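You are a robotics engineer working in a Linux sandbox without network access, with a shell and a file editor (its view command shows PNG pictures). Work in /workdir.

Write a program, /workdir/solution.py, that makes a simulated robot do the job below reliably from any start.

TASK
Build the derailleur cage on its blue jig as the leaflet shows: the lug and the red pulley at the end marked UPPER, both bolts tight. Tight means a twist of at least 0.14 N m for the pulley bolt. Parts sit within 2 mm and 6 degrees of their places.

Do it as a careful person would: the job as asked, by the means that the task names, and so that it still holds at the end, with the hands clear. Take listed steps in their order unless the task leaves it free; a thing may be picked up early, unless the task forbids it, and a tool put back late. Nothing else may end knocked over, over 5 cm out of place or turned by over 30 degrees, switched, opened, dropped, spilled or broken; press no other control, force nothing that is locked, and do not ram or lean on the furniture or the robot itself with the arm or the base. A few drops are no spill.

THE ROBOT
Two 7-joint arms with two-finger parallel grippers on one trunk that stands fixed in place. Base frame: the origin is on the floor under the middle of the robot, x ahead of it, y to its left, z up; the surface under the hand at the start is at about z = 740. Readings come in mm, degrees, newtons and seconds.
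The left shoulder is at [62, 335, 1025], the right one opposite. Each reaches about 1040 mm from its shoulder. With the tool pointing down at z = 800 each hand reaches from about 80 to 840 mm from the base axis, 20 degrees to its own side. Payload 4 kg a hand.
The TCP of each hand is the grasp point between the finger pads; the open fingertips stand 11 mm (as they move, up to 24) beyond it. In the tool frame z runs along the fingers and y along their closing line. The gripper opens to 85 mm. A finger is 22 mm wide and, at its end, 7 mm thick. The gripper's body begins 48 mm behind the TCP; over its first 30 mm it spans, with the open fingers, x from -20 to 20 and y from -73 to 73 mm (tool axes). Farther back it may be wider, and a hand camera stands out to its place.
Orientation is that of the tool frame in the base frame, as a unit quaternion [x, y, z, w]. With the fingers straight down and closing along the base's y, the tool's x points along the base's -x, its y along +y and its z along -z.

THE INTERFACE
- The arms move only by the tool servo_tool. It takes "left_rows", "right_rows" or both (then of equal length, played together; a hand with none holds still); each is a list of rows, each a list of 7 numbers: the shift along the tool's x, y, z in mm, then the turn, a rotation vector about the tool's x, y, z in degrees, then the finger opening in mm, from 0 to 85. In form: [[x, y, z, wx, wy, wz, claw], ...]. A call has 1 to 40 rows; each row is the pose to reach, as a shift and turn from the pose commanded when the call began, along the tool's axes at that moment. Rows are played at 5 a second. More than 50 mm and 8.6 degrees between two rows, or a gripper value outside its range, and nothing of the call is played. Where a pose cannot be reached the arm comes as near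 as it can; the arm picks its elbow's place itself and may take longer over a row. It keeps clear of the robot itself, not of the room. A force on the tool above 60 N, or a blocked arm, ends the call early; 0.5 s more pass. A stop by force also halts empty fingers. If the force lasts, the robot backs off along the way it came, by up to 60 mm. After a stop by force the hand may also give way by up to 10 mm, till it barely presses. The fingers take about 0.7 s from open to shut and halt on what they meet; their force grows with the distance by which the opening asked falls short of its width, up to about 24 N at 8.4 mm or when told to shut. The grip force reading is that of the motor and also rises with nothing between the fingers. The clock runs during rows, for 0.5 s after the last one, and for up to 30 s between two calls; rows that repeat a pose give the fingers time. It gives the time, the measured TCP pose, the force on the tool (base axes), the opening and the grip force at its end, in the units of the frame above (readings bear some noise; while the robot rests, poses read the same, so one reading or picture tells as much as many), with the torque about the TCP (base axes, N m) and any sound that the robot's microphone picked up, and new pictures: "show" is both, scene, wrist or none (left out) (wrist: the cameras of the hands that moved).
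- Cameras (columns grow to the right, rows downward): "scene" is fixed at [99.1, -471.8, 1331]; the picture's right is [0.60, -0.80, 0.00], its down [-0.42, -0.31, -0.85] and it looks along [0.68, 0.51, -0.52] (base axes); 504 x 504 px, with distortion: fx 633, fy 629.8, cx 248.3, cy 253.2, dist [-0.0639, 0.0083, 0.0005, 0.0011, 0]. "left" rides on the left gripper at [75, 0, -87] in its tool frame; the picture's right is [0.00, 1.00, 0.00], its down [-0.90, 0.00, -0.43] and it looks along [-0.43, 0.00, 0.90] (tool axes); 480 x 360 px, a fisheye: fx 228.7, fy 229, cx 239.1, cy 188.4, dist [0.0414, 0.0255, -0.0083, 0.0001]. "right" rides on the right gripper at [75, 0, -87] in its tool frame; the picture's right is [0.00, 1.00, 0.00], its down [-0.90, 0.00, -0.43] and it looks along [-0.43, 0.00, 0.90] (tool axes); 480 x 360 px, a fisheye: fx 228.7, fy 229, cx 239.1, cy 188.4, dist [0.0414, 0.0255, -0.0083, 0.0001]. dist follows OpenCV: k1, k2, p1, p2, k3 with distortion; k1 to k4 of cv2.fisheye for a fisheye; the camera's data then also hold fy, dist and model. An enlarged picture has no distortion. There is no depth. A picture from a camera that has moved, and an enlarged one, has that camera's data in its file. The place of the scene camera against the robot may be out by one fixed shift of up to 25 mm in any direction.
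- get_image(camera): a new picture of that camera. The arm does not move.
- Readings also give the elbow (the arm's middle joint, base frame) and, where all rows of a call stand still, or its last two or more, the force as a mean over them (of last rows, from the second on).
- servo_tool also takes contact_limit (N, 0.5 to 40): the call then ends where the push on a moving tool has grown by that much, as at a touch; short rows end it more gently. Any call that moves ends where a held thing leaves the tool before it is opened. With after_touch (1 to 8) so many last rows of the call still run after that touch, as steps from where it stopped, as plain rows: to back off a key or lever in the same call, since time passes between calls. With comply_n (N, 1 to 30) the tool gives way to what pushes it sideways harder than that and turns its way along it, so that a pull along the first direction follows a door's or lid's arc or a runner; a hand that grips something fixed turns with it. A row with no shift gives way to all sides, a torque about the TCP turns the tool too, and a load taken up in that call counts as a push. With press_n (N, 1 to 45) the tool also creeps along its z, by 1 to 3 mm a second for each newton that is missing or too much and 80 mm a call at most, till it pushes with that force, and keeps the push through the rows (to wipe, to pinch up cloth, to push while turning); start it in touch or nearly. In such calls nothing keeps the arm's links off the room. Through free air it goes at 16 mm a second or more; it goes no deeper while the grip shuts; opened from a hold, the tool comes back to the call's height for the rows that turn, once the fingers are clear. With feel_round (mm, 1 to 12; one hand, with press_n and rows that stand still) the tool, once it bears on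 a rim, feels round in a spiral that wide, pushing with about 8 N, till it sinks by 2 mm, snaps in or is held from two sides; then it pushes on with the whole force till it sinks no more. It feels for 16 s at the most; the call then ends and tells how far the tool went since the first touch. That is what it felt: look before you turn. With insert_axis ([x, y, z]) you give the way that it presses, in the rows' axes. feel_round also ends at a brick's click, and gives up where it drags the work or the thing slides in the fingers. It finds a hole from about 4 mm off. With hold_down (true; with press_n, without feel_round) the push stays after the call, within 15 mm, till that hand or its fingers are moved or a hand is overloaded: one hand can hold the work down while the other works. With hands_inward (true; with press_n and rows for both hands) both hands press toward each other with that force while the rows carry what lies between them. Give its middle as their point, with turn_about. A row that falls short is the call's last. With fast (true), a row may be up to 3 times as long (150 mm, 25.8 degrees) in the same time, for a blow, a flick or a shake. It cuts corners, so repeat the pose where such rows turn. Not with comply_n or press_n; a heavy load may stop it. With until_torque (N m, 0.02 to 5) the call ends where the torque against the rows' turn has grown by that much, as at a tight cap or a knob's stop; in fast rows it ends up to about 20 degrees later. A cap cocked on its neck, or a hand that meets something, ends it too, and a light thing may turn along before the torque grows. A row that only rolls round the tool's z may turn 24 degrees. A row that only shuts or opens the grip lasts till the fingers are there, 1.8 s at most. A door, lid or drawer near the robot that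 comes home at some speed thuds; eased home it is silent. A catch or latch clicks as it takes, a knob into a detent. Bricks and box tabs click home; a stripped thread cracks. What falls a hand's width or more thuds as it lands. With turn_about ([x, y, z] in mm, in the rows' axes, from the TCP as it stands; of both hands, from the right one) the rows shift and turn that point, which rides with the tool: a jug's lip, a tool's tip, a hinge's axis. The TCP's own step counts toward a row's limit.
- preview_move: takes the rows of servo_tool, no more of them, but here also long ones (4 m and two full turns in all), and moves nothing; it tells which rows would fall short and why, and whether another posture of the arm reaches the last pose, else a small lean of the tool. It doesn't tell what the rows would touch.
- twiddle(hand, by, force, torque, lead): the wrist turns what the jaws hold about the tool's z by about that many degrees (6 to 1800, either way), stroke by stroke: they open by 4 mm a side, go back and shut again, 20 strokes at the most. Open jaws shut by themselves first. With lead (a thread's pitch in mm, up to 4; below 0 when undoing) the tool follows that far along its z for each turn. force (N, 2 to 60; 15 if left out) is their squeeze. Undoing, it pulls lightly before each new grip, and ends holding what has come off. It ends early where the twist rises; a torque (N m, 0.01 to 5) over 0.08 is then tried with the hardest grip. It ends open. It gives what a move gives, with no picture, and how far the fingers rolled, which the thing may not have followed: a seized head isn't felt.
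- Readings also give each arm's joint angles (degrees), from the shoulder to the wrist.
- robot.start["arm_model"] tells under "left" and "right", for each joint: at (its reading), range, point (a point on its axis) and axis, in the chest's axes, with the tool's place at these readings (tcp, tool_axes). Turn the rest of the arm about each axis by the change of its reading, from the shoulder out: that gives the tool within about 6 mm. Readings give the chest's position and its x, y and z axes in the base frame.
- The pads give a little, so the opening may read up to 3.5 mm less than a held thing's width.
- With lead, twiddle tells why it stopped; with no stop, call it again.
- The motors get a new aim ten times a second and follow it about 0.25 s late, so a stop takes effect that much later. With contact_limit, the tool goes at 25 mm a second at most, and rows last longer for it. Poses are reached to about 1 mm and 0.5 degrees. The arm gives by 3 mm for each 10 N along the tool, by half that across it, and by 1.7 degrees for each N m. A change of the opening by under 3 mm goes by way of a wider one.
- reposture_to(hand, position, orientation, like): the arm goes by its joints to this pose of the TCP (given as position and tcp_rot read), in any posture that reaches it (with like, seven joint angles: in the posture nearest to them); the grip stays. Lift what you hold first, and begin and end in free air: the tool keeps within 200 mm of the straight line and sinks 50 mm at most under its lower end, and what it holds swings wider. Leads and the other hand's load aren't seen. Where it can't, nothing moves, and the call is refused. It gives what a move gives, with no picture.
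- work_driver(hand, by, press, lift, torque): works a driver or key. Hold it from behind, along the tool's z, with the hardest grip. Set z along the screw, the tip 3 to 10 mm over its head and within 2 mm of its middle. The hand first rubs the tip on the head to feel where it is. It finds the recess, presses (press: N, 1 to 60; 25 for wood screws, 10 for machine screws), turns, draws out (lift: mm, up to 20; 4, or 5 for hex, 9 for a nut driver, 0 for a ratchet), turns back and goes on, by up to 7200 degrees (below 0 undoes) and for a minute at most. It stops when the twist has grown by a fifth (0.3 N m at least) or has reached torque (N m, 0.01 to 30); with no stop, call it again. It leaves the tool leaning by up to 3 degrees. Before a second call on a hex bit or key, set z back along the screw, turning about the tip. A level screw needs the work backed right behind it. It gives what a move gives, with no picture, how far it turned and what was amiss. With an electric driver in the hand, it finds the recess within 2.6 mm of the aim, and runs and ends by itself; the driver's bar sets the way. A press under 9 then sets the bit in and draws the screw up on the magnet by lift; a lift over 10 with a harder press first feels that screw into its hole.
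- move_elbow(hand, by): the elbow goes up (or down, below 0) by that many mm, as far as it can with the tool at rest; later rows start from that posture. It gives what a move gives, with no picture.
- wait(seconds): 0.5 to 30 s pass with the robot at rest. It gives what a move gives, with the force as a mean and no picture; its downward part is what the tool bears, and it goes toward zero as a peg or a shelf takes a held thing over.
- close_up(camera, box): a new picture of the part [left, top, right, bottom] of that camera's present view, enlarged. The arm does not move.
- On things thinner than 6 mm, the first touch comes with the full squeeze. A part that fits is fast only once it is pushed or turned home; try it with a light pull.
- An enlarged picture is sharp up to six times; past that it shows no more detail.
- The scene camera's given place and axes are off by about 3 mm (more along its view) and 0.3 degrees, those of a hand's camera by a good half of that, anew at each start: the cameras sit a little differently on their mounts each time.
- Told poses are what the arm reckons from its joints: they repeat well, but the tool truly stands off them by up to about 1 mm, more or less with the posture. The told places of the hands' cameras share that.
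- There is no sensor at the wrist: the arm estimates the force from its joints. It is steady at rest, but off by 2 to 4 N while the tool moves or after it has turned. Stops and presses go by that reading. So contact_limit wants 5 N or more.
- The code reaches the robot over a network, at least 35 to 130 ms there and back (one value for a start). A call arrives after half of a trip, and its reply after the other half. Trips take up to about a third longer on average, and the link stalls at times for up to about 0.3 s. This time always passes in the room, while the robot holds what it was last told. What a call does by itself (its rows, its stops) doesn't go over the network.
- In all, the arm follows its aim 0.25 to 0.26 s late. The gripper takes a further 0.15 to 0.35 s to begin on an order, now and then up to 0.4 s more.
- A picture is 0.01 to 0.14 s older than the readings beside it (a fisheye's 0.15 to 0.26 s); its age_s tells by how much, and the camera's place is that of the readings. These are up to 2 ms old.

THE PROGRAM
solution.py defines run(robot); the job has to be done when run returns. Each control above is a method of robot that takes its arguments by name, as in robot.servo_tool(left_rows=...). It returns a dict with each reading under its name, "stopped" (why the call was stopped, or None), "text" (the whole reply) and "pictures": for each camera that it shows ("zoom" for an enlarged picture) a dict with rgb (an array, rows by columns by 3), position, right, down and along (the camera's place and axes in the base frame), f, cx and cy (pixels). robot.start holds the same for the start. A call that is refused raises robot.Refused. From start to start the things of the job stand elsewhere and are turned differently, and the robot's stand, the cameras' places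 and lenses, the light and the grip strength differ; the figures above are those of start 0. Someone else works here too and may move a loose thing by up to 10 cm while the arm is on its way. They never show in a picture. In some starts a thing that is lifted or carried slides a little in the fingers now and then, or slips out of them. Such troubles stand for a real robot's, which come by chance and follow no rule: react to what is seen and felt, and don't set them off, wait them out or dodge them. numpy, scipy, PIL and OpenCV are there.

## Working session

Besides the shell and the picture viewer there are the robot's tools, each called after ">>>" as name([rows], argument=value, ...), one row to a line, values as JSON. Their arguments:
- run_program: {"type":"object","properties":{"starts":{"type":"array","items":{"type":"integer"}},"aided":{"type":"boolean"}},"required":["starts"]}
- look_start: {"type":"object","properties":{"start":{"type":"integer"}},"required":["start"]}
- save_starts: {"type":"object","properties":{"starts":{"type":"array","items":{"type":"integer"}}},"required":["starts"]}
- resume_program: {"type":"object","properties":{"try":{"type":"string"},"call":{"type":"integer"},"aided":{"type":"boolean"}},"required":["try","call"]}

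Start 0 reads:
time_s: 0.0
left_position: [452.5, 82.9, 1096.4]
left_tcp_rot: [-0.001, 1.0, 0.0, 0.0]
left_contact_force: [0.0, 0.0, 0.0]
left_ft_torque: [0.0, 0.0, 0.0]
left_opening: 85.3
left_grasp_force: 0.1
left_joint angles: [19.8, 22.2, -19.5, 70.8, 7.2, 88.2, 141.7]
left_elbow: [210.0, 282.0, 1414.9]
right_position: [489.7, -361.0, 994.2]
right_tcp_rot: [-0.001, 1.0, 0.0, 0.001]
right_contact_force: [0.0, 0.0, 0.0]
right_ft_torque: [0.0, 0.0, 0.0]
right_opening: 85.3
right_grasp_force: 0.1
right_joint angles: [35.4, 26.5, 59.0, 94.3, -23.6, 72.7, -151.9]
right_elbow: [222.1, -225.1, 1399.1]
chest position: [0.0, 0.1, 1024.8]
chest axes: [[1.0, 0.0004, 0.0], [-0.0004, 1.0, 0.0], [0.0, 0.0, 1.0]]
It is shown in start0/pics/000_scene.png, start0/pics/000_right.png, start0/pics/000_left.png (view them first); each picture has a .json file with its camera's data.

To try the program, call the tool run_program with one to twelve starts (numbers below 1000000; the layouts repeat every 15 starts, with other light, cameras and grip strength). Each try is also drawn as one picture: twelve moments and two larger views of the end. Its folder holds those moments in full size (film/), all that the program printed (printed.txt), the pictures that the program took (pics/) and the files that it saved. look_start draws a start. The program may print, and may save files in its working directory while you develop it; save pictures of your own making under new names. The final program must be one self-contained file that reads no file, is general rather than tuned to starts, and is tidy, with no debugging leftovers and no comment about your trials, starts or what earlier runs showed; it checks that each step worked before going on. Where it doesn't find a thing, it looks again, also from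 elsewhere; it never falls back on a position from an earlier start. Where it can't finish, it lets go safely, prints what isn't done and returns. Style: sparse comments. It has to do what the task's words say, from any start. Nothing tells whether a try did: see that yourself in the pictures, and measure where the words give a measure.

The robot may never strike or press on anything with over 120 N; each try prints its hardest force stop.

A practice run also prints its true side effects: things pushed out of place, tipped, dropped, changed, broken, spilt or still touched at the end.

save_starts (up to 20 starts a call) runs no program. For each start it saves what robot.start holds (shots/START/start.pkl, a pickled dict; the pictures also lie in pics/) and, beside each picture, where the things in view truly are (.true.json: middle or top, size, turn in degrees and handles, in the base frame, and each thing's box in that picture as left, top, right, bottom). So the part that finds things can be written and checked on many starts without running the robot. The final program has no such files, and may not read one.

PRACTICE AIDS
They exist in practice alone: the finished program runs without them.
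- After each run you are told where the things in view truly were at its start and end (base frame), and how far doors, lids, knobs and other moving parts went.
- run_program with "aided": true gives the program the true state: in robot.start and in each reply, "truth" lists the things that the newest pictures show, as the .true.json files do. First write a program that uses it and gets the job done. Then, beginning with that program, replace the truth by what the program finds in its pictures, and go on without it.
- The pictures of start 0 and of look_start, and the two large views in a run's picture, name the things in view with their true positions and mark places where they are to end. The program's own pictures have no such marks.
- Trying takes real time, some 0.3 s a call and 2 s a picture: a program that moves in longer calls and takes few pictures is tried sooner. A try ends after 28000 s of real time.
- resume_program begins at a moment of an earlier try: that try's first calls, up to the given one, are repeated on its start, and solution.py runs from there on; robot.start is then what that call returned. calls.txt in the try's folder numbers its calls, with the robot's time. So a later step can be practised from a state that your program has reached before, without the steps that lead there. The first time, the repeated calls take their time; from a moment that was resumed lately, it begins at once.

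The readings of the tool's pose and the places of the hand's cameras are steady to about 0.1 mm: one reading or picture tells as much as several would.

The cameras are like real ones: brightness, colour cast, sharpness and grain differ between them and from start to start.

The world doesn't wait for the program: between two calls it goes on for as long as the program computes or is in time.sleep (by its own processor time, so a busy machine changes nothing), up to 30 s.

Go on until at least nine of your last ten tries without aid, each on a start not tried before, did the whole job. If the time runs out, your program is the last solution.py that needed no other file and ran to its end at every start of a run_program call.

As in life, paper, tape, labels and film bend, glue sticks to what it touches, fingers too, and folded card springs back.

```bash
cd /workdir; ls -laR . | head -50; cat start0/pics/*.json; nproc; free -g
```

```text
.:
total 16
drwxr-xr-x  4 agent agent 4096 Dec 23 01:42 .
drwxr-xr-x 22 root  root  4096 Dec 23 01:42 ..
drwxr-xr-x  2 agent agent 4096 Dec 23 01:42 pics
drwxr-xr-x  3 agent agent 4096 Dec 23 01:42 start0

./pics:
total 8
drwxr-xr-x 2 agent agent 4096 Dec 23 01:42 .
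drwxr-xr-x 4 agent agent 4096 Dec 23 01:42 ..

./start0:
total 12
drwxr-xr-x 3 agent agent 4096 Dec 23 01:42 .
drwxr-xr-x 4 agent agent 4096 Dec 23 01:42 ..
drwxr-xr-x 2 agent agent 4096 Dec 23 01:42 pics

./start0/pics:
total 900
drwxr-xr-x 2 agent agent   4096 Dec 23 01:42 .
drwxr-xr-x 3 agent agent   4096 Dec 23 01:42 ..
-rw-r--r-- 1 agent agent    268 Jan  1  1970 000_left.json
-rw-r--r-- 1 agent agent 255529 Jan  1  1970 000_left.png
-rw-r--r-- 1 agent agent    270 Jan  1  1970 000_right.json
-rw-r--r-- 1 agent agent 246036 Jan  1  1970 000_right.png
-rw-r--r-- 1 agent agent    273 Jan  1  1970 000_scene.json
-rw-r--r-- 1 agent agent 389513 Jan  1  1970 000_scene.png
{"position": [376.7, 83.0, 1183.6], "right": [-0.0019, 1.0, 0.0024], "down": [0.9031, 0.0006, 0.4294], "along": [0.4294, 0.0029, -0.9031], "f": 228.7, "cx": 239.1, "cy": 188.4, "fy": 229.0, "dist": [0.0414, 0.0255, -0.0083, 0.0001], "model": "fisheye", "age_s": 0.195}{"position": [414.7, -360.6, 1081.1], "right": [-0.0008, 1.0, 0.0014], "down": [0.9022, 0.0002, 0.4313], "along": [0.4313, 0.0016, -0.9022], "f": 228.7, "cx": 239.1, "cy": 188.4, "fy": 229.0, "dist": [0.0414, 0.0255, -0.0083, 0.0001], "model": "fisheye", "age_s": 0.231}{"position": [99.1, -471.8, 1331.0], "right": [0.6003, -0.7998, 0.0], "down": [-0.4196, -0.3149, -0.8513], "along": [0.6809, 0.511, -0.5246], "f": 633.0, "cx": 248.3, "cy": 253.2, "fy": 629.8, "dist": [-0.0639, 0.0083, 0.0005, 0.0011, 0], "model": "radial", "age_s": 0.094}2
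               total        used        free      shared  buff/cache   available
Mem:               3           0           3           0           0           3
Swap:              0           0           0
```

View /workdir/start0/pics/000_scene.png

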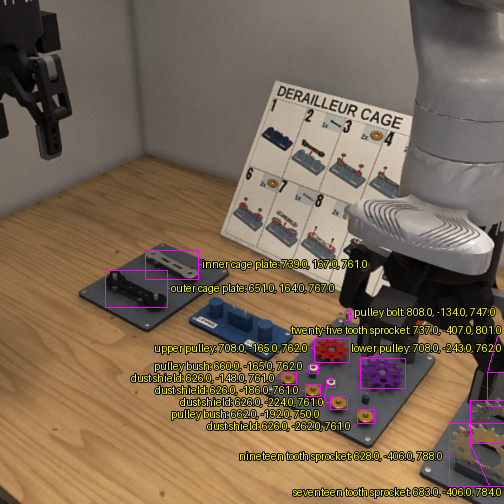

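View /workdir/start0/pics/000_right.png

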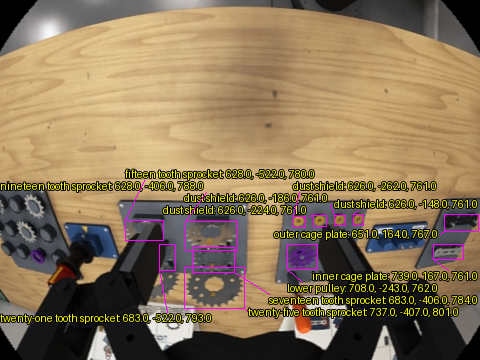

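View /workdir/start0/pics/000_left.png

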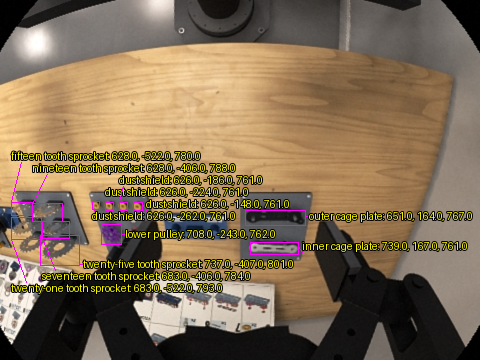

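>>> save_starts(starts=[0,1,2,3,4,5,6,7,8,9,10,11,12,13,14])

```text
shots/0: start.pkl, pics/000_scene.true.json, pics/000_right.true.json, pics/000_left.true.json
shots/1: start.pkl, pics/000_scene.true.json, pics/000_right.true.json, pics/000_left.true.json
shots/2: start.pkl, pics/000_scene.true.json, pics/000_right.true.json, pics/000_left.true.json
shots/3: start.pkl, pics/000_scene.true.json, pics/000_right.true.json, pics/000_left.true.json
shots/4: start.pkl, pics/000_scene.true.json, pics/000_right.true.json, pics/000_left.true.json
shots/5: start.pkl, pics/000_scene.true.json, pics/000_right.true.json, pics/000_left.true.json
shots/6: start.pkl, pics/000_scene.true.json, pics/000_right.true.json, pics/000_left.true.json
shots/7: start.pkl, pics/000_scene.true.json, pics/000_right.true.json, pics/000_left.true.json
shots/8: start.pkl, pics/000_scene.true.json, pics/000_right.true.json, pics/000_left.true.json
shots/9: start.pkl, pics/000_scene.true.json, pics/000_right.true.json, pics/000_left.true.json
shots/10: start.pkl, pics/000_scene.true.json, pics/000_right.true.json, pics/000_left.true.json
shots/11: start.pkl, pics/000_scene.true.json, pics/000_right.true.json, pics/000_left.true.json
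shots/12: start.pkl, pics/000_scene.true.json, pics/000_right.true.json, pics/000_left.true.json
shots/13: start.pkl, pics/000_scene.true.json, pics/000_right.true.json, pics/000_left.true.json
shots/14: start.pkl, pics/000_scene.true.json, pics/000_right.true.json, pics/000_left.true.json
```

```bash
cd /workdir; ls -R shots/0; cat shots/0/pics/*scene*.true.json; python3 -c "
import pickle
d=pickle.load(open('shots/0/start.pkl','rb'))
for k,v in d.items():
    if k!='pictures': print(k,v)
for k,v in d['pictures'].items(): print(k,{a:b for a,b in v.items() if a!='rgb'})
"; python3 -V; pip list 2>/dev/null
```

```text
shots/0:
pics
start.pkl

shots/0/pics:
000_left.json
000_left.png
000_left.true.json
000_right.json
000_right.png
000_right.true.json
000_scene.json
000_scene.png
000_scene.true.json
{"time_s": 0.0, "things": [{"name": "outer cage plate", "centre": [651.0, 164.0, 767.0], "size": [133.0, 38.0, 14.0], "yaw": -90.0, "tilt": 0, "foot_top_z": [760.0, 774.0], "box": [105, 270, 167, 307]}, {"name": "inner cage plate", "centre": [739.0, 167.0, 761.0], "size": [118.0, 26.0, 3.0], "yaw": -95.0, "tilt": 0, "foot_top_z": [760.0, 763.0], "box": [145, 250, 198, 279]}, {"name": "upper pulley", "centre": [708.0, -165.0, 762.0], "size": [49.0, 49.0, 5.0], "yaw": -90.0, "tilt": 0, "foot_top_z": [760.0, 765.0], "box": [314, 338, 349, 362]}, {"name": "pulley bush", "centre": [660.0, -165.0, 762.0], "size": [12.0, 12.0, 5.0], "yaw": -90.0, "tilt": 0, "foot_top_z": [760.0, 765.0], "box": [309, 364, 318, 373]}, {"name": "dust shield", "centre": [626.0, -148.0, 761.0], "size": [20.0, 20.0, 2.0], "yaw": -90.0, "tilt": 0, "foot_top_z": [760.0, 762.0], "box": [281, 372, 296, 384]}, {"name": "dust shield", "centre": [626.0, -224.0, 761.0], "size": [20.0, 20.0, 2.0], "yaw": -90.0, "tilt":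 0, "foot_top_z": [760.0, 762.0], "box": [330, 396, 347, 409]}, {"name": "lower pulley", "centre": [708.0, -243.0, 762.0], "size": [57.0, 57.0, 5.0], "yaw": -90.0, "tilt": 0, "foot_top_z": [760.0, 765.0], "box": [360, 358, 405, 388]}, {"name": "pulley bush", "centre": [662.0, -192.0, 750.0], "size": [12.0, 12.0, 5.0], "yaw": -94.0, "tilt": 0, "foot_top_z": [748.0, 753.0], "box": [326, 379, 335, 387]}, {"name": "dust shield", "centre": [626.0, -186.0, 761.0], "size": [20.0, 20.0, 2.0], "yaw": -90.0, "tilt": 0, "foot_top_z": [760.0, 762.0], "box": [305, 384, 320, 396]}, {"name": "dust shield", "centre": [626.0, -262.0, 761.0], "size": [20.0, 20.0, 2.0], "yaw": -90.0, "tilt": 0, "foot_top_z": [760.0, 762.0], "box": [357, 409, 374, 423]}, {"name": "pulley bolt", "centre": [808.0, -134.0, 747.0], "size": [8.0, 8.0, 15.0], "yaw": -80.0, "tilt": 0, "foot_top_z": [740.0, 755.0], "box": [345, 310, 350, 320]}, {"name": "nineteen tooth sprocket", "centre": [628.0, -406.0, 788.0], "size": [81.0, 81.0, 2.0], "yaw": 90.0, "tilt": 90, "foot_top_z": [748.0, 829.0], "box": [449, 423, 507, 486]}, {"name": "seventeen tooth sprocket", "centre": [683.0, -406.0, 784.0], "size": [73.0, 73.0, 2.0], "yaw": 90.0, "tilt": 90, "foot_top_z": [747.0, 821.0], "box": [470, 400, 508, 443]}, {"name": "fifteen tooth sprocket", "centre": [628.0, -522.0, 780.0], "size": [65.0, 65.0, 2.0], "yaw": 90.0, "tilt": 90, "foot_top_z": [747.0, 813.0]}, {"name": "twenty-five tooth sprocket", "centre": [737.0, -407.0, 801.0], "size": [105.0, 105.0, 2.0], "yaw": 90.0, "tilt": 91, "foot_top_z": [748.0, 853.0], "box": [487, 372, 508, 406]}, {"name": "twenty-one tooth sprocket", "centre": [683.0, -522.0, 793.0], "size": [89.0, 89.0, 2.0], "yaw": 90.0, "tilt": 90, "foot_top_z": [747.0, 838.0]}]}stopped None
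text time_s: 0.0
left_position: [452.5, 82.9, 1096.4]
left_tcp_rot: [-0.001, 1.0, 0.0, 0.0]
left_contact_force: [0.0, 0.0, 0.0]
left_ft_torque: [0.0, 0.0, 0.0]
left_opening: 85.3
left_grasp_force: 0.1
left_joint angles: [19.8, 22.2, -19.5, 70.8, 7.2, 88.2, 141.7]
left_elbow: [210.0, 282.0, 1414.9]
right_position: [489.7, -361.0, 994.2]
right_tcp_rot: [-0.001, 1.0, 0.0, 0.001]
right_contact_force: [0.0, 0.0, 0.0]
right_ft_torque: [0.0, 0.0, 0.0]
right_opening: 85.3
right_grasp_force: 0.1
right_joint angles: [35.4, 26.5, 59.0, 94.3, -23.6, 72.7, -151.9]
right_elbow: [222.1, -225.1, 1399.1]
chest position: [0.0, 0.1, 1024.8]
chest axes: [[1.0, 0.0004, 0.0], [-0.0004, 1.0, 0.0], [0.0, 0.0, 1.0]]
time_s 0.0
left_position [452.5, 82.9, 1096.4]
left_tcp_rot [-0.001, 1.0, 0.0, 0.0]
left_contact_force [0.0, 0.0, 0.0]
left_ft_torque [0.0, 0.0, 0.0]
left_opening 85.3
left_grasp_force 0.1
left_joint angles [19.8, 22.2, -19.5, 70.8, 7.2, 88.2, 141.7]
left_elbow [210.0, 282.0, 1414.9]
right_position [489.7, -361.0, 994.2]
right_tcp_rot [-0.001, 1.0, 0.0, 0.001]
right_contact_force [0.0, 0.0, 0.0]
right_ft_torque [0.0, 0.0, 0.0]
right_opening 85.3
right_grasp_force 0.1
right_joint angles [35.4, 26.5, 59.0, 94.3, -23.6, 72.7, -151.9]
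right_elbow [222.1, -225.1, 1399.1]
chest position [0.0, 0.1, 1024.8]
chest axes [[1.0, 0.0004, 0.0], [-0.0004, 1.0, 0.0], [0.0, 0.0, 1.0]]
arm_model {'left': {'at': [19.83, 22.21, -19.47, 70.76, 7.23, 88.21, 141.74], 'range': [[-175.0, 175.0], [-126.0, 126.0], [-175.0, 175.0], [2.0, 145.0], [-175.0, 175.0], [-117.0, 117.0], [-175.0, 175.0]], 'point': [[60.0, 330.0, -128.4], [61.8, 335.1, 0.0], [138.8, 314.1, 194.8], [209.7, 282.1, 390.3], [369.6, 148.4, 384.6], [452.7, 82.8, 381.3], [452.5, 82.6, 213.8]], 'axis': [[0.0, 0.0, -1.0], [0.3392, 0.9407, 0.0], [0.3556, -0.1282, 0.9258], [0.6101, 0.7822, -0.126], [0.7856, -0.6179, -0.0314], [0.6182, 0.786, -0.0002], [-0.0003, -0.0001, -1.0]], 'slides': [False, False, False, False, False, False, False], 'tcp': [452.5, 82.6, 71.8], 'tool_axes': [[-1.0, -0.0013, 0.0003], [-0.0013, 1.0, -0.0001], [-0.0003, -0.0001, -1.0]]}, 'right': {'at': [35.37, 26.46, 58.95, 94.26, -23.57, 72.7, -151.9], 'range': [[-175.0, 175.0], [-126.0, 126.0], [-175.0, 175.0], [2.0, 145.0], [-175.0, 175.0], [-117.0, 117.0], [-175.0, 175.0]], 'point': [[60.0, -330.0, -128.4], [63.1, -334.4, 0.0], [143.2, -285.3, 188.3], [221.8, -225.6, 374.3], [399.6, -313.7, 310.2], [488.9, -361.2, 278.9], [489.3, -361.1, 111.4]], 'axis': [[0.0, 0.0, 1.0], [-0.5788, 0.8155, 0.0], [-0.3633, -0.2579, -0.8953], [0.327, 0.8645, -0.3817], [-0.843, 0.4494, 0.2956], [0.4705, 0.8824, 0.0003], [-0.0017, 0.0006, 1.0]], 'slides': [False, False, False, False, False, False, False], 'tcp': [489.5, -361.2, -30.6], 'tool_axes': [[-1.0, -0.0006, -0.0017], [-0.0006, 1.0, -0.0006], [0.0017, -0.0006, -1.0]]}}
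scene {'position': array([  99.1, -471.8, 1331. ]), 'right': array([ 0.6003, -0.7998,  0.    ]), 'down': array([-0.4196, -0.3149, -0.8513]), 'along': array([ 0.6809,  0.511 , -0.5246]), 'f': 633.0, 'cx': 248.3, 'cy': 253.2, 'fy': 629.8, 'dist': array([-0.0639,  0.0083,  0.0005,  0.0011,  0.    ]), 'model': 'radial', 'age_s': 0.094}
right {'position': array([ 414.7, -360.6, 1081.1]), 'right': array([-8.0e-04,  1.0e+00,  1.4e-03]), 'down': array([9.022e-01, 2.000e-04, 4.313e-01]), 'along': array([ 0.4313,  0.0016, -0.9022]), 'f': 228.7, 'cx': 239.1, 'cy': 188.4, 'fy': 229.0, 'dist': array([ 0.0414,  0.0255, -0.0083,  0.0001]), 'model': 'fisheye', 'age_s': 0.231}
left {'position': array([ 376.7,   83. , 1183.6]), 'right': array([-0.0019,  1.    ,  0.0024]), 'down': array([9.031e-01, 6.000e-04, 4.294e-01]), 'along': array([ 0.4294,  0.0029, -0.9031]), 'f': 228.7, 'cx': 239.1, 'cy': 188.4, 'fy': 229.0, 'dist': array([ 0.0414,  0.0255, -0.0083,  0.0001]), 'model': 'fisheye', 'age_s': 0.195}
Python 3.13.15
```

```bash
cd /workdir; python3 -c "
from PIL import Image
W=Image.new('RGB',(504*4,504*2))
for i in range(8): W.paste(Image.open(f'shots/{i}/pics/000_scene.png'),(504*(i%4),504*(i//4)))
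W.save('pics/a.png')
W=Image.new('RGB',(504*4,504*2))
for i in range(7): W.paste(Image.open(f'shots/{i+8}/pics/000_scene.png'),(504*(i%4),504*(i//4)))
W.save('pics/b.png')
import json,pickle
for i in range(15):
    d=pickle.load(open(f'shots/{i}/start.pkl','rb'))
    print(i,d['left_position'],d['right_position'],d['pictures']['scene']['position'],d['chest position'],d['left_joint angles'],d['right_joint angles'])
    seen=set()
    for c in ('scene','left','right'):
        for t in json.load(open(f'shots/{i}/pics/000_{c}.true.json'))['things']:
            k=(t['name'],tuple(t['centre']))
            if k in seen or 'sprocket' in t['name']: continue
            seen.add(k); print('   ',t['name'],t['centre'],t['size'],t['yaw'],t['tilt'],{a:b for a,b in t.items() if a not in('name','centre','size','yaw','tilt','box','foot_top_z')})
"; python3 -c "import cv2,scipy,numpy;print(cv2.__version__,scipy.__version__,numpy.__version__)"
```

```text
0 [452.5, 82.9, 1096.4] [489.7, -361.0, 994.2] [  99.1 -471.8 1331. ] [0.0, 0.1, 1024.8] [19.8, 22.2, -19.5, 70.8, 7.2, 88.2, 141.7] [35.4, 26.5, 59.0, 94.3, -23.6, 72.7, -151.9]
    outer cage plate [651.0, 164.0, 767.0] [133.0, 38.0, 14.0] -90.0 0 {}
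    inner cage plate [739.0, 167.0, 761.0] [118.0, 26.0, 3.0] -95.0 0 {}
    upper pulley [708.0, -165.0, 762.0] [49.0, 49.0, 5.0] -90.0 0 {}
    pulley bush [660.0, -165.0, 762.0] [12.0, 12.0, 5.0] -90.0 0 {}
    dust shield [626.0, -148.0, 761.0] [20.0, 20.0, 2.0] -90.0 0 {}
    dust shield [626.0, -224.0, 761.0] [20.0, 20.0, 2.0] -90.0 0 {}
    lower pulley [708.0, -243.0, 762.0] [57.0, 57.0, 5.0] -90.0 0 {}
    pulley bush [662.0, -192.0, 750.0] [12.0, 12.0, 5.0] -94.0 0 {}
    dust shield [626.0, -186.0, 761.0] [20.0, 20.0, 2.0] -90.0 0 {}
    dust shield [626.0, -262.0, 761.0] [20.0, 20.0, 2.0] -90.0 0 {}
    pulley bolt [808.0, -134.0, 747.0] [8.0, 8.0, 15.0] -80.0 0 {}
1 [445.3, 115.0, 1083.0] [481.1, -252.3, 1069.5] [ 354.8 -603.1 1373.1] [-0.1, -0.0, 1024.6] [11.8, 19.8, -25.4, 77.5, 8.4, 84.5, 143.3] [-30.8, 29.8, -68.1, 81.4, 27.3, 86.9, 143.9]
    outer cage plate [551.0, 214.0, 767.0] [133.0, 38.0, 14.0] -90.0 0 {}
    inner cage plate [619.0, 219.0, 756.0] [118.0, 26.0, 3.0] -90.0 33 {}
    upper pulley [608.0, -115.0, 762.0] [49.0, 49.0, 5.0] -90.0 0 {}
    pulley bush [560.0, -115.0, 762.0] [12.0, 12.0, 5.0] -90.0 0 {}
    dust shield [526.0, -98.0, 761.0] [20.0, 20.0, 2.0] -90.0 0 {}
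    dust shield [526.0, -174.0, 761.0] [20.0, 20.0, 2.0] -90.0 0 {}
    lower pulley [608.0, -193.0, 762.0] [57.0, 57.0, 5.0] -90.0 0 {}
    pulley bush [560.0, -195.0, 762.0] [12.0, 12.0, 5.0] -90.0 0 {}
    dust shield [526.0, -136.0, 761.0] [20.0, 20.0, 2.0] -90.0 0 {}
    dust shield [527.0, -225.0, 755.0] [20.0, 20.0, 2.0] -94.0 39 {}
    pulley bolt [745.0, -89.0, 747.0] [8.0, 8.0, 15.0] -63.0 0 {}
    pulley bolt [764.0, -131.0, 747.0] [8.0, 8.0, 15.0] 150.0 0 {}
    hex driver [668.0, -203.0, 815.0] [26.0, 26.0, 135.0] -90.0 0 {}
2 [451.4, 85.8, 1094.7] [458.5, -361.0, 1041.7] [ 136.4 -458.8 1476.5] [0.1, -0.2, 1024.8] [18.0, 22.1, -21.9, 71.5, 8.1, 87.8, 141.3] [45.7, 23.0, 72.3, 93.8, -22.2, 79.6, -150.6]
    outer cage plate [551.0, 164.0, 767.0] [133.0, 38.0, 14.0] -90.0 0 {}
    inner cage plate [668.0, 163.0, 756.0] [118.0, 26.0, 3.0] -90.0 33 {}
    upper pulley [608.0, -165.0, 762.0] [49.0, 49.0, 5.0] -90.0 0 {}
    pulley bush [562.0, -177.0, 750.0] [12.0, 12.0, 5.0] -92.0 0 {}
    dust shield [526.0, -148.0, 761.0] [20.0, 20.0, 2.0] -90.0 0 {}
    dust shield [526.0, -224.0, 761.0] [20.0, 20.0, 2.0] -90.0 0 {}
    lower pulley [608.0, -243.0, 762.0] [57.0, 57.0, 5.0] -90.0 0 {}
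    pulley bush [560.0, -245.0, 762.0] [12.0, 12.0, 5.0] -90.0 0 {}
    dust shield [526.0, -186.0, 761.0] [20.0, 20.0, 2.0] -90.0 0 {}
    dust shield [526.0, -262.0, 761.0] [20.0, 20.0, 2.0] -90.0 0 {}
    pulley bolt [718.0, -55.0, 747.0] [8.0, 8.0, 15.0] -84.0 0 {}
    hex driver [668.0, -253.0, 815.0] [26.0, 26.0, 135.0] -90.0 0 {}
3 [425.7, 174.1, 1092.6] [425.5, -173.5, 1065.1] [ 449.4 -560.7 1321. ] [0.1, 0.1, 1024.7] [-0.6, 14.0, -30.9, 83.9, 7.2, 84.0, 149.7] [-11.0, 17.4, -46.0, 87.9, 12.7, 80.0, 144.1]
    outer cage plate [651.0, 314.0, 767.0] [133.0, 38.0, 14.0] -90.0 0 {}
    inner cage plate [730.0, 314.0, 761.0] [118.0, 26.0, 3.0] -94.0 0 {}
    upper pulley [708.0, -15.0, 762.0] [49.0, 49.0, 5.0] -90.0 0 {}
    pulley bush [660.0, -15.0, 762.0] [12.0, 12.0, 5.0] -90.0 0 {}
    dust shield [626.0, 2.0, 761.0] [20.0, 20.0, 2.0] -90.0 0 {}
    dust shield [626.0, -74.0, 761.0] [20.0, 20.0, 2.0] -90.0 0 {}
    lower pulley [708.0, -93.0, 762.0] [57.0, 57.0, 5.0] -90.0 0 {}
    pulley bush [660.0, -95.0, 762.0] [12.0, 12.0, 5.0] -90.0 0 {}
    dust shield [626.0, -36.0, 761.0] [20.0, 20.0, 2.0] -90.0 0 {}
    dust shield [626.0, -112.0, 761.0] [20.0, 20.0, 2.0] -90.0 0 {}
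    pulley bolt [840.0, 62.0, 747.0] [8.0, 8.0, 15.0] -108.0 0 {}
    hex driver [768.0, -103.0, 815.0] [26.0, 26.0, 135.0] -90.0 0 {}
4 [441.3, 129.5, 1041.9] [478.0, -258.7, 1070.5] [ 448.1    9.4 1677.3] [0.1, 0.1, 1024.7] [3.1, 21.0, -35.3, 85.5, 12.3, 77.3, 140.7] [-32.3, 29.4, -68.8, 82.1, 27.3, 86.8, 144.6]
    outer cage plate [601.0, 214.0, 767.0] [133.0, 38.0, 14.0] -90.0 0 {}
    inner cage plate [688.0, 215.0, 761.0] [118.0, 26.0, 3.0] -94.0 0 {}
    upper pulley [658.0, -115.0, 762.0] [49.0, 49.0, 5.0] -90.0 0 {}
    pulley bush [610.0, -137.0, 750.0] [12.0, 12.0, 5.0] 91.0 180 {}
    dust shield [576.0, -98.0, 761.0] [20.0, 20.0, 2.0] -90.0 0 {}
    dust shield [576.0, -174.0, 761.0] [20.0, 20.0, 2.0] -90.0 0 {}
    lower pulley [658.0, -193.0, 762.0] [57.0, 57.0, 5.0] -90.0 0 {}
    pulley bush [604.0, -172.0, 750.0] [12.0, 12.0, 5.0] 116.0 180 {}
    dust shield [576.0, -136.0, 761.0] [20.0, 20.0, 2.0] -90.0 0 {}
    dust shield [582.0, -246.0, 741.0] [20.0, 20.0, 2.0] -91.0 0 {}
    pulley bolt [783.0, -42.0, 747.0] [8.0, 8.0, 15.0] -128.0 0 {}
    pulley bolt [774.0, -109.0, 747.0] [8.0, 8.0, 15.0] -40.0 0 {}
    hex driver [718.0, -203.0, 815.0] [26.0, 26.0, 135.0] -90.0 0 {}
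5 [448.6, 102.5, 1096.3] [402.1, -223.5, 1094.5] [ 162.7 -589.5 1772.3] [0.0, 0.1, 1024.9] [13.3, 21.0, -26.0, 73.5, 9.1, 87.5, 141.7] [-38.6, 19.0, -75.5, 89.4, 18.4, 85.7, 142.6]
    outer cage plate [601.0, 214.0, 767.0] [133.0, 38.0, 14.0] -90.0 0 {}
    inner cage plate [709.0, 219.0, 761.0] [118.0, 26.0, 3.0] -91.0 0 {}
    upper pulley [658.0, -115.0, 762.0] [49.0, 49.0, 5.0] -90.0 0 {}
    pulley bush [611.0, -127.0, 750.0] [12.0, 12.0, 5.0] -92.0 0 {}
    dust shield [576.0, -98.0, 761.0] [20.0, 20.0, 2.0] -90.0 0 {}
    dust shield [576.0, -174.0, 761.0] [20.0, 20.0, 2.0] -90.0 0 {}
    lower pulley [658.0, -193.0, 762.0] [57.0, 57.0, 5.0] -90.0 0 {}
    pulley bush [608.0, -161.0, 750.0] [12.0, 12.0, 5.0] -88.0 0 {}
    dust shield [576.0, -136.0, 761.0] [20.0, 20.0, 2.0] -94.0 0 {}
    dust shield [607.0, -218.0, 749.0] [20.0, 20.0, 2.0] -87.0 0 {}
    pulley bolt [809.0, -121.0, 747.0] [8.0, 8.0, 15.0] 97.0 0 {}
    hex driver [718.0, -203.0, 815.0] [26.0, 26.0, 135.0] -90.0 0 {}
6 [438.5, 139.5, 1063.6] [442.6, -315.7, 1046.9] [ 219.8 -993.4 1510.1] [-0.0, 0.1, 1024.8] [5.3, 18.4, -29.8, 83.8, 9.2, 80.3, 144.6] [-50.0, 37.7, -90.8, 92.6, 37.8, 88.4, 137.7]
    outer cage plate [601.0, 164.0, 767.0] [133.0, 38.0, 14.0] -90.0 0 {}
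    inner cage plate [690.0, 167.0, 761.0] [118.0, 26.0, 3.0] -93.0 0 {}
    upper pulley [658.0, -165.0, 762.0] [49.0, 49.0, 5.0] -90.0 0 {}
    pulley bush [610.0, -165.0, 762.0] [12.0, 12.0, 5.0] -90.0 0 {}
    dust shield [576.0, -148.0, 761.0] [20.0, 20.0, 2.0] -90.0 0 {}
    dust shield [576.0, -224.0, 761.0] [20.0, 20.0, 2.0] -90.0 0 {}
    lower pulley [658.0, -243.0, 762.0] [57.0, 57.0, 5.0] -90.0 0 {}
    pulley bush [610.0, -245.0, 762.0] [12.0, 12.0, 5.0] -90.0 0 {}
    dust shield [576.0, -186.0, 761.0] [20.0, 20.0, 2.0] -90.0 0 {}
    dust shield [579.0, -273.0, 756.0] [20.0, 20.0, 2.0] -96.0 47 {}
    pulley bolt [734.0, -80.0, 747.0] [8.0, 8.0, 15.0] -23.0 0 {}
    pulley bolt [801.0, -179.0, 747.0] [8.0, 8.0, 15.0] 130.0 0 {}
    hex driver [718.0, -253.0, 815.0] [26.0, 26.0, 135.0] -90.0 0 {}
7 [499.7, 212.6, 997.1] [406.8, -215.0, 1095.1] [ 409.6 -448.8 1553.9] [0.1, 0.0, 1024.9] [-9.5, 27.0, -37.4, 86.5, 16.8, 72.3, 149.9] [-35.4, 20.0, -74.2, 88.2, 19.3, 86.3, 141.0]
    outer cage plate [601.0, 214.0, 767.0] [133.0, 38.0, 14.0] -90.0 0 {}
    inner cage plate [693.0, 215.0, 761.0] [118.0, 26.0, 3.0] -90.0 0 {}
    upper pulley [658.0, -115.0, 762.0] [49.0, 49.0, 5.0] -90.0 0 {}
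    pulley bush [711.0, -111.0, 750.0] [12.0, 12.0, 5.0] -90.0 0 {}
    dust shield [576.0, -98.0, 761.0] [20.0, 20.0, 2.0] -90.0 0 {}
    dust shield [576.0, -174.0, 761.0] [20.0, 20.0, 2.0] -90.0 0 {}
    lower pulley [658.0, -193.0, 762.0] [57.0, 57.0, 5.0] -90.0 0 {}
    pulley bush [610.0, -195.0, 762.0] [12.0, 12.0, 5.0] -90.0 0 {}
    dust shield [576.0, -136.0, 761.0] [20.0, 20.0, 2.0] -90.0 0 {}
    dust shield [576.0, -212.0, 761.0] [20.0, 20.0, 2.0] -90.0 0 {}
    pulley bolt [678.0, -60.0, 747.0] [8.0, 8.0, 15.0] 88.0 0 {}
    pulley bolt [806.0, -116.0, 747.0] [8.0, 8.0, 15.0] 100.0 0 {}
    hex driver [718.0, -203.0, 815.0] [26.0, 26.0, 135.0] -90.0 0 {}
    leaflet [887.0, 140.0, 873.0] [420.0, 193.0, 265.0] -81.0 0 {}
8 [507.6, 194.1, 1018.7] [474.6, -264.6, 1059.9] [ 351.4 -653.8 1327.3] [-0.1, 0.1, 1024.7] [-11.9, 30.3, -47.3, 81.2, 22.3, 78.1, 144.0] [-36.0, 33.7, -77.3, 84.4, 32.8, 87.7, 139.7]
    outer cage plate [651.0, 214.0, 767.0] [133.0, 38.0, 14.0] -90.0 0 {}
    inner cage plate [743.0, 215.0, 761.0] [118.0, 26.0, 3.0] -90.0 0 {}
    upper pulley [708.0, -115.0, 762.0] [49.0, 49.0, 5.0] -90.0 0 {}
    pulley bush [659.0, -100.0, 750.0] [12.0, 12.0, 5.0] -84.0 0 {}
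    dust shield [626.0, -98.0, 761.0] [20.0, 20.0, 2.0] -90.0 0 {}
    dust shield [626.0, -174.0, 761.0] [20.0, 20.0, 2.0] -90.0 0 {}
    lower pulley [708.0, -193.0, 762.0] [57.0, 57.0, 5.0] -90.0 0 {}
    pulley bush [660.0, -195.0, 762.0] [12.0, 12.0, 5.0] -90.0 0 {}
    dust shield [643.0, -132.0, 749.0] [20.0, 20.0, 2.0] -91.0 0 {}
    dust shield [626.0, -212.0, 761.0] [20.0, 20.0, 2.0] -90.0 0 {}
    pulley bolt [756.0, -108.0, 755.0] [8.0, 8.0, 15.0] 179.0 0 {}
    pulley bolt [775.0, -152.0, 755.0] [8.0, 8.0, 15.0] 146.0 0 {}
    hex driver [768.0, -203.0, 815.0] [26.0, 26.0, 135.0] -90.0 0 {}
9 [529.3, 118.6, 996.7] [459.6, -291.1, 1056.1] [ 334.7 -692.4 1315.4] [-0.2, 0.1, 1024.8] [5.6, 34.2, -33.3, 74.0, 18.4, 77.1, 141.6] [-43.4, 35.2, -84.2, 88.2, 35.0, 88.0, 139.1]
    outer cage plate [651.0, 114.0, 767.0] [133.0, 38.0, 14.0] -90.0 0 {}
    inner cage plate [738.0, 114.0, 761.0] [118.0, 26.0, 3.0] -92.0 0 {}
    upper pulley [708.0, -215.0, 762.0] [49.0, 49.0, 5.0] -90.0 0 {}
    pulley bush [660.0, -215.0, 762.0] [12.0, 12.0, 5.0] -90.0 0 {}
    dust shield [626.0, -198.0, 761.0] [20.0, 20.0, 2.0] -90.0 0 {}
    dust shield [626.0, -274.0, 761.0] [20.0, 20.0, 2.0] -90.0 0 {}
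    lower pulley [708.0, -293.0, 762.0] [57.0, 57.0, 5.0] -90.0 0 {}
    pulley bush [660.0, -295.0, 762.0] [12.0, 12.0, 5.0] -90.0 0 {}
    dust shield [626.0, -236.0, 761.0] [20.0, 20.0, 2.0] -90.0 0 {}
    dust shield [626.0, -312.0, 761.0] [20.0, 20.0, 2.0] -90.0 0 {}
    pulley bolt [757.0, -91.0, 747.0] [8.0, 8.0, 15.0] -149.0 0 {}
    pulley bolt [758.0, -219.0, 755.0] [8.0, 8.0, 15.0] -91.0 0 {}
    hex driver [768.0, -303.0, 815.0] [26.0, 26.0, 135.0] -90.0 0 {}
10 [467.9, 277.0, 1065.8] [519.5, -158.9, 1007.2] [ 311.5  146.3 1698.9] [0.2, -0.2, 1024.8] [-32.5, 23.5, -59.2, 85.1, 20.2, 82.7, 152.8] [-3.8, 32.1, -41.1, 78.2, 20.9, 77.2, 142.6]
    outer cage plate [601.0, 314.0, 767.0] [133.0, 38.0, 14.0] -90.0 0 {}
    inner cage plate [698.0, 314.0, 761.0] [118.0, 26.0, 3.0] -87.0 0 {}
    upper pulley [658.0, -15.0, 762.0] [49.0, 49.0, 5.0] -90.0 0 {}
    pulley bush [610.0, -15.0, 762.0] [12.0, 12.0, 5.0] -90.0 0 {}
    dust shield [576.0, 2.0, 761.0] [20.0, 20.0, 2.0] -90.0 0 {}
    dust shield [576.0, -74.0, 761.0] [20.0, 20.0, 2.0] -90.0 0 {}
    lower pulley [658.0, -93.0, 762.0] [57.0, 57.0, 5.0] -90.0 0 {}
    pulley bush [610.0, -95.0, 762.0] [12.0, 12.0, 5.0] -90.0 0 {}
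    dust shield [576.0, -36.0, 761.0] [20.0, 20.0, 2.0] -90.0 0 {}
    dust shield [576.0, -112.0, 761.0] [20.0, 20.0, 2.0] -89.0 0 {}
    pulley bolt [740.0, 66.0, 747.0] [8.0, 8.0, 15.0] -81.0 0 {}
    pulley bolt [759.0, -34.0, 747.0] [8.0, 8.0, 15.0] -26.0 0 {}
    hex driver [718.0, -103.0, 815.0] [26.0, 26.0, 135.0] -90.0 0 {}
11 [528.6, 125.9, 1015.8] [493.6, -300.0, 1041.4] [ 451.1 -553.  1471.8] [0.0, 0.1, 1024.8] [3.4, 33.5, -36.2, 72.4, 19.3, 80.0, 141.7] [-37.1, 32.7, -69.1, 84.4, 30.5, 83.6, 147.8]
    outer cage plate [601.0, 213.0, 767.0] [133.0, 38.0, 14.0] -90.0 0 {}
    inner cage plate [679.0, 216.0, 761.0] [118.0, 26.0, 3.0] -97.0 0 {}
    upper pulley [658.0, -115.0, 762.0] [49.0, 49.0, 5.0] -90.0 0 {}
    pulley bush [609.0, -130.0, 750.0] [12.0, 12.0, 5.0] -88.0 0 {}
    dust shield [576.0, -98.0, 761.0] [20.0, 20.0, 2.0] -90.0 0 {}
    dust shield [576.0, -174.0, 761.0] [20.0, 20.0, 2.0] -90.0 0 {}
    lower pulley [658.0, -193.0, 762.0] [57.0, 57.0, 5.0] -90.0 0 {}
    pulley bush [709.0, -159.0, 750.0] [12.0, 12.0, 5.0] -68.0 0 {}
    dust shield [576.0, -136.0, 761.0] [20.0, 20.0, 2.0] -90.0 0 {}
    dust shield [576.0, -212.0, 761.0] [20.0, 20.0, 2.0] -90.0 0 {}
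    pulley bolt [725.0, -73.0, 747.0] [8.0, 8.0, 15.0] -72.0 25 {}
    pulley bolt [798.0, -165.0, 747.0] [8.0, 8.0, 15.0] 172.0 0 {}
    hex driver [718.0, -203.0, 815.0] [26.0, 26.0, 135.0] -90.0 0 {}
12 [498.8, 215.1, 993.8] [491.4, -232.1, 1029.7] [ 288.8 -665.1 1762.7] [-0.1, 0.1, 1024.8] [-18.0, 31.3, -52.3, 87.1, 25.3, 74.1, 142.7] [-21.4, 28.1, -53.7, 84.7, 22.8, 78.7, 146.4]
    outer cage plate [651.0, 213.0, 767.0] [133.0, 38.0, 14.0] -90.0 0 {}
    inner cage plate [749.0, 215.0, 761.0] [118.0, 26.0, 3.0] -99.0 0 {}
    upper pulley [708.0, -115.0, 762.0] [49.0, 49.0, 5.0] -90.0 0 {}
    pulley bush [660.0, -115.0, 762.0] [12.0, 12.0, 5.0] -90.0 0 {}
    dust shield [626.0, -98.0, 761.0] [20.0, 20.0, 2.0] -90.0 0 {}
    dust shield [626.0, -174.0, 761.0] [20.0, 20.0, 2.0] -90.0 0 {}
    lower pulley [708.0, -193.0, 762.0] [57.0, 57.0, 5.0] -90.0 0 {}
    pulley bush [660.0, -195.0, 762.0] [12.0, 12.0, 5.0] -90.0 0 {}
    dust shield [626.0, -136.0, 761.0] [20.0, 20.0, 2.0] -90.0 0 {}
    dust shield [626.0, -212.0, 761.0] [20.0, 20.0, 2.0] -90.0 0 {}
    pulley bolt [809.0, -24.0, 747.0] [8.0, 8.0, 15.0] -154.0 0 {}
    pulley bolt [851.0, -116.0, 747.0] [8.0, 8.0, 15.0] 12.0 0 {}
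    hex driver [768.0, -203.0, 815.0] [26.0, 26.0, 135.0] -90.0 0 {}
13 [505.8, 198.5, 995.3] [478.6, -258.3, 1076.9] [ 556.6 -601.7 1382.2] [0.1, -0.0, 1024.9] [-8.2, 28.7, -38.7, 84.9, 18.3, 72.8, 147.5] [-34.3, 34.1, -78.3, 80.8, 33.3, 91.2, 139.1]
    outer cage plate [651.0, 264.0, 767.0] [133.0, 38.0, 14.0] -90.0 0 {}
    inner cage plate [721.0, 266.0, 757.0] [118.0, 26.0, 3.0] -90.0 39 {}
    upper pulley [708.0, -65.0, 762.0] [49.0, 49.0, 5.0] -90.0 0 {}
    pulley bush [660.0, -65.0, 762.0] [12.0, 12.0, 5.0] -90.0 0 {}
    dust shield [626.0, -48.0, 761.0] [20.0, 20.0, 2.0] -90.0 0 {}
    dust shield [626.0, -124.0, 761.0] [20.0, 20.0, 2.0] -88.0 0 {}
    lower pulley [708.0, -143.0, 762.0] [57.0, 57.0, 5.0] -90.0 0 {}
    pulley bush [660.0, -145.0, 762.0] [12.0, 12.0, 5.0] -90.0 0 {}
    dust shield [626.0, -86.0, 761.0] [20.0, 20.0, 2.0] -90.0 0 {}
    dust shield [626.0, -162.0, 761.0] [20.0, 20.0, 2.0] -86.0 0 {}
    pulley bolt [759.0, 62.0, 747.0] [8.0, 8.0, 15.0] 126.0 0 {}
    pulley bolt [766.0, -2.0, 747.0] [8.0, 8.0, 15.0] -118.0 0 {}
14 [523.5, 146.6, 1029.2] [487.3, -240.1, 1016.4] [ 156.7 -826.8 1572.6] [-0.2, 0.1, 1024.8] [2.1, 30.7, -33.7, 73.5, 16.7, 80.6, 145.2] [-26.0, 30.5, -60.4, 87.5, 26.9, 77.6, 143.2]
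    outer cage plate [651.0, 164.0, 767.0] [133.0, 38.0, 14.0] -90.0 0 {}
    inner cage plate [719.0, 169.0, 756.0] [118.0, 26.0, 3.0] -90.0 33 {}
    upper pulley [708.0, -165.0, 762.0] [49.0, 49.0, 5.0] -90.0 0 {}
    pulley bush [660.0, -165.0, 762.0] [12.0, 12.0, 5.0] -90.0 0 {}
    dust shield [626.0, -148.0, 761.0] [20.0, 20.0, 2.0] -90.0 0 {}
    dust shield [626.0, -224.0, 761.0] [20.0, 20.0, 2.0] -90.0 0 {}
    lower pulley [708.0, -243.0, 762.0] [57.0, 57.0, 5.0] -90.0 0 {}
    pulley bush [660.0, -245.0, 762.0] [12.0, 12.0, 5.0] -90.0 0 {}
    dust shield [626.0, -186.0, 761.0] [20.0, 20.0, 2.0] -90.0 0 {}
    dust shield [626.0, -262.0, 761.0] [20.0, 20.0, 2.0] -90.0 0 {}
    pulley bolt [847.0, -60.0, 747.0] [8.0, 8.0, 15.0] -59.0 0 {}
    hex driver [768.0, -253.0, 815.0] [26.0, 26.0, 135.0] -90.0 0 {}
4.12.0 1.16.1 2.3.5
```

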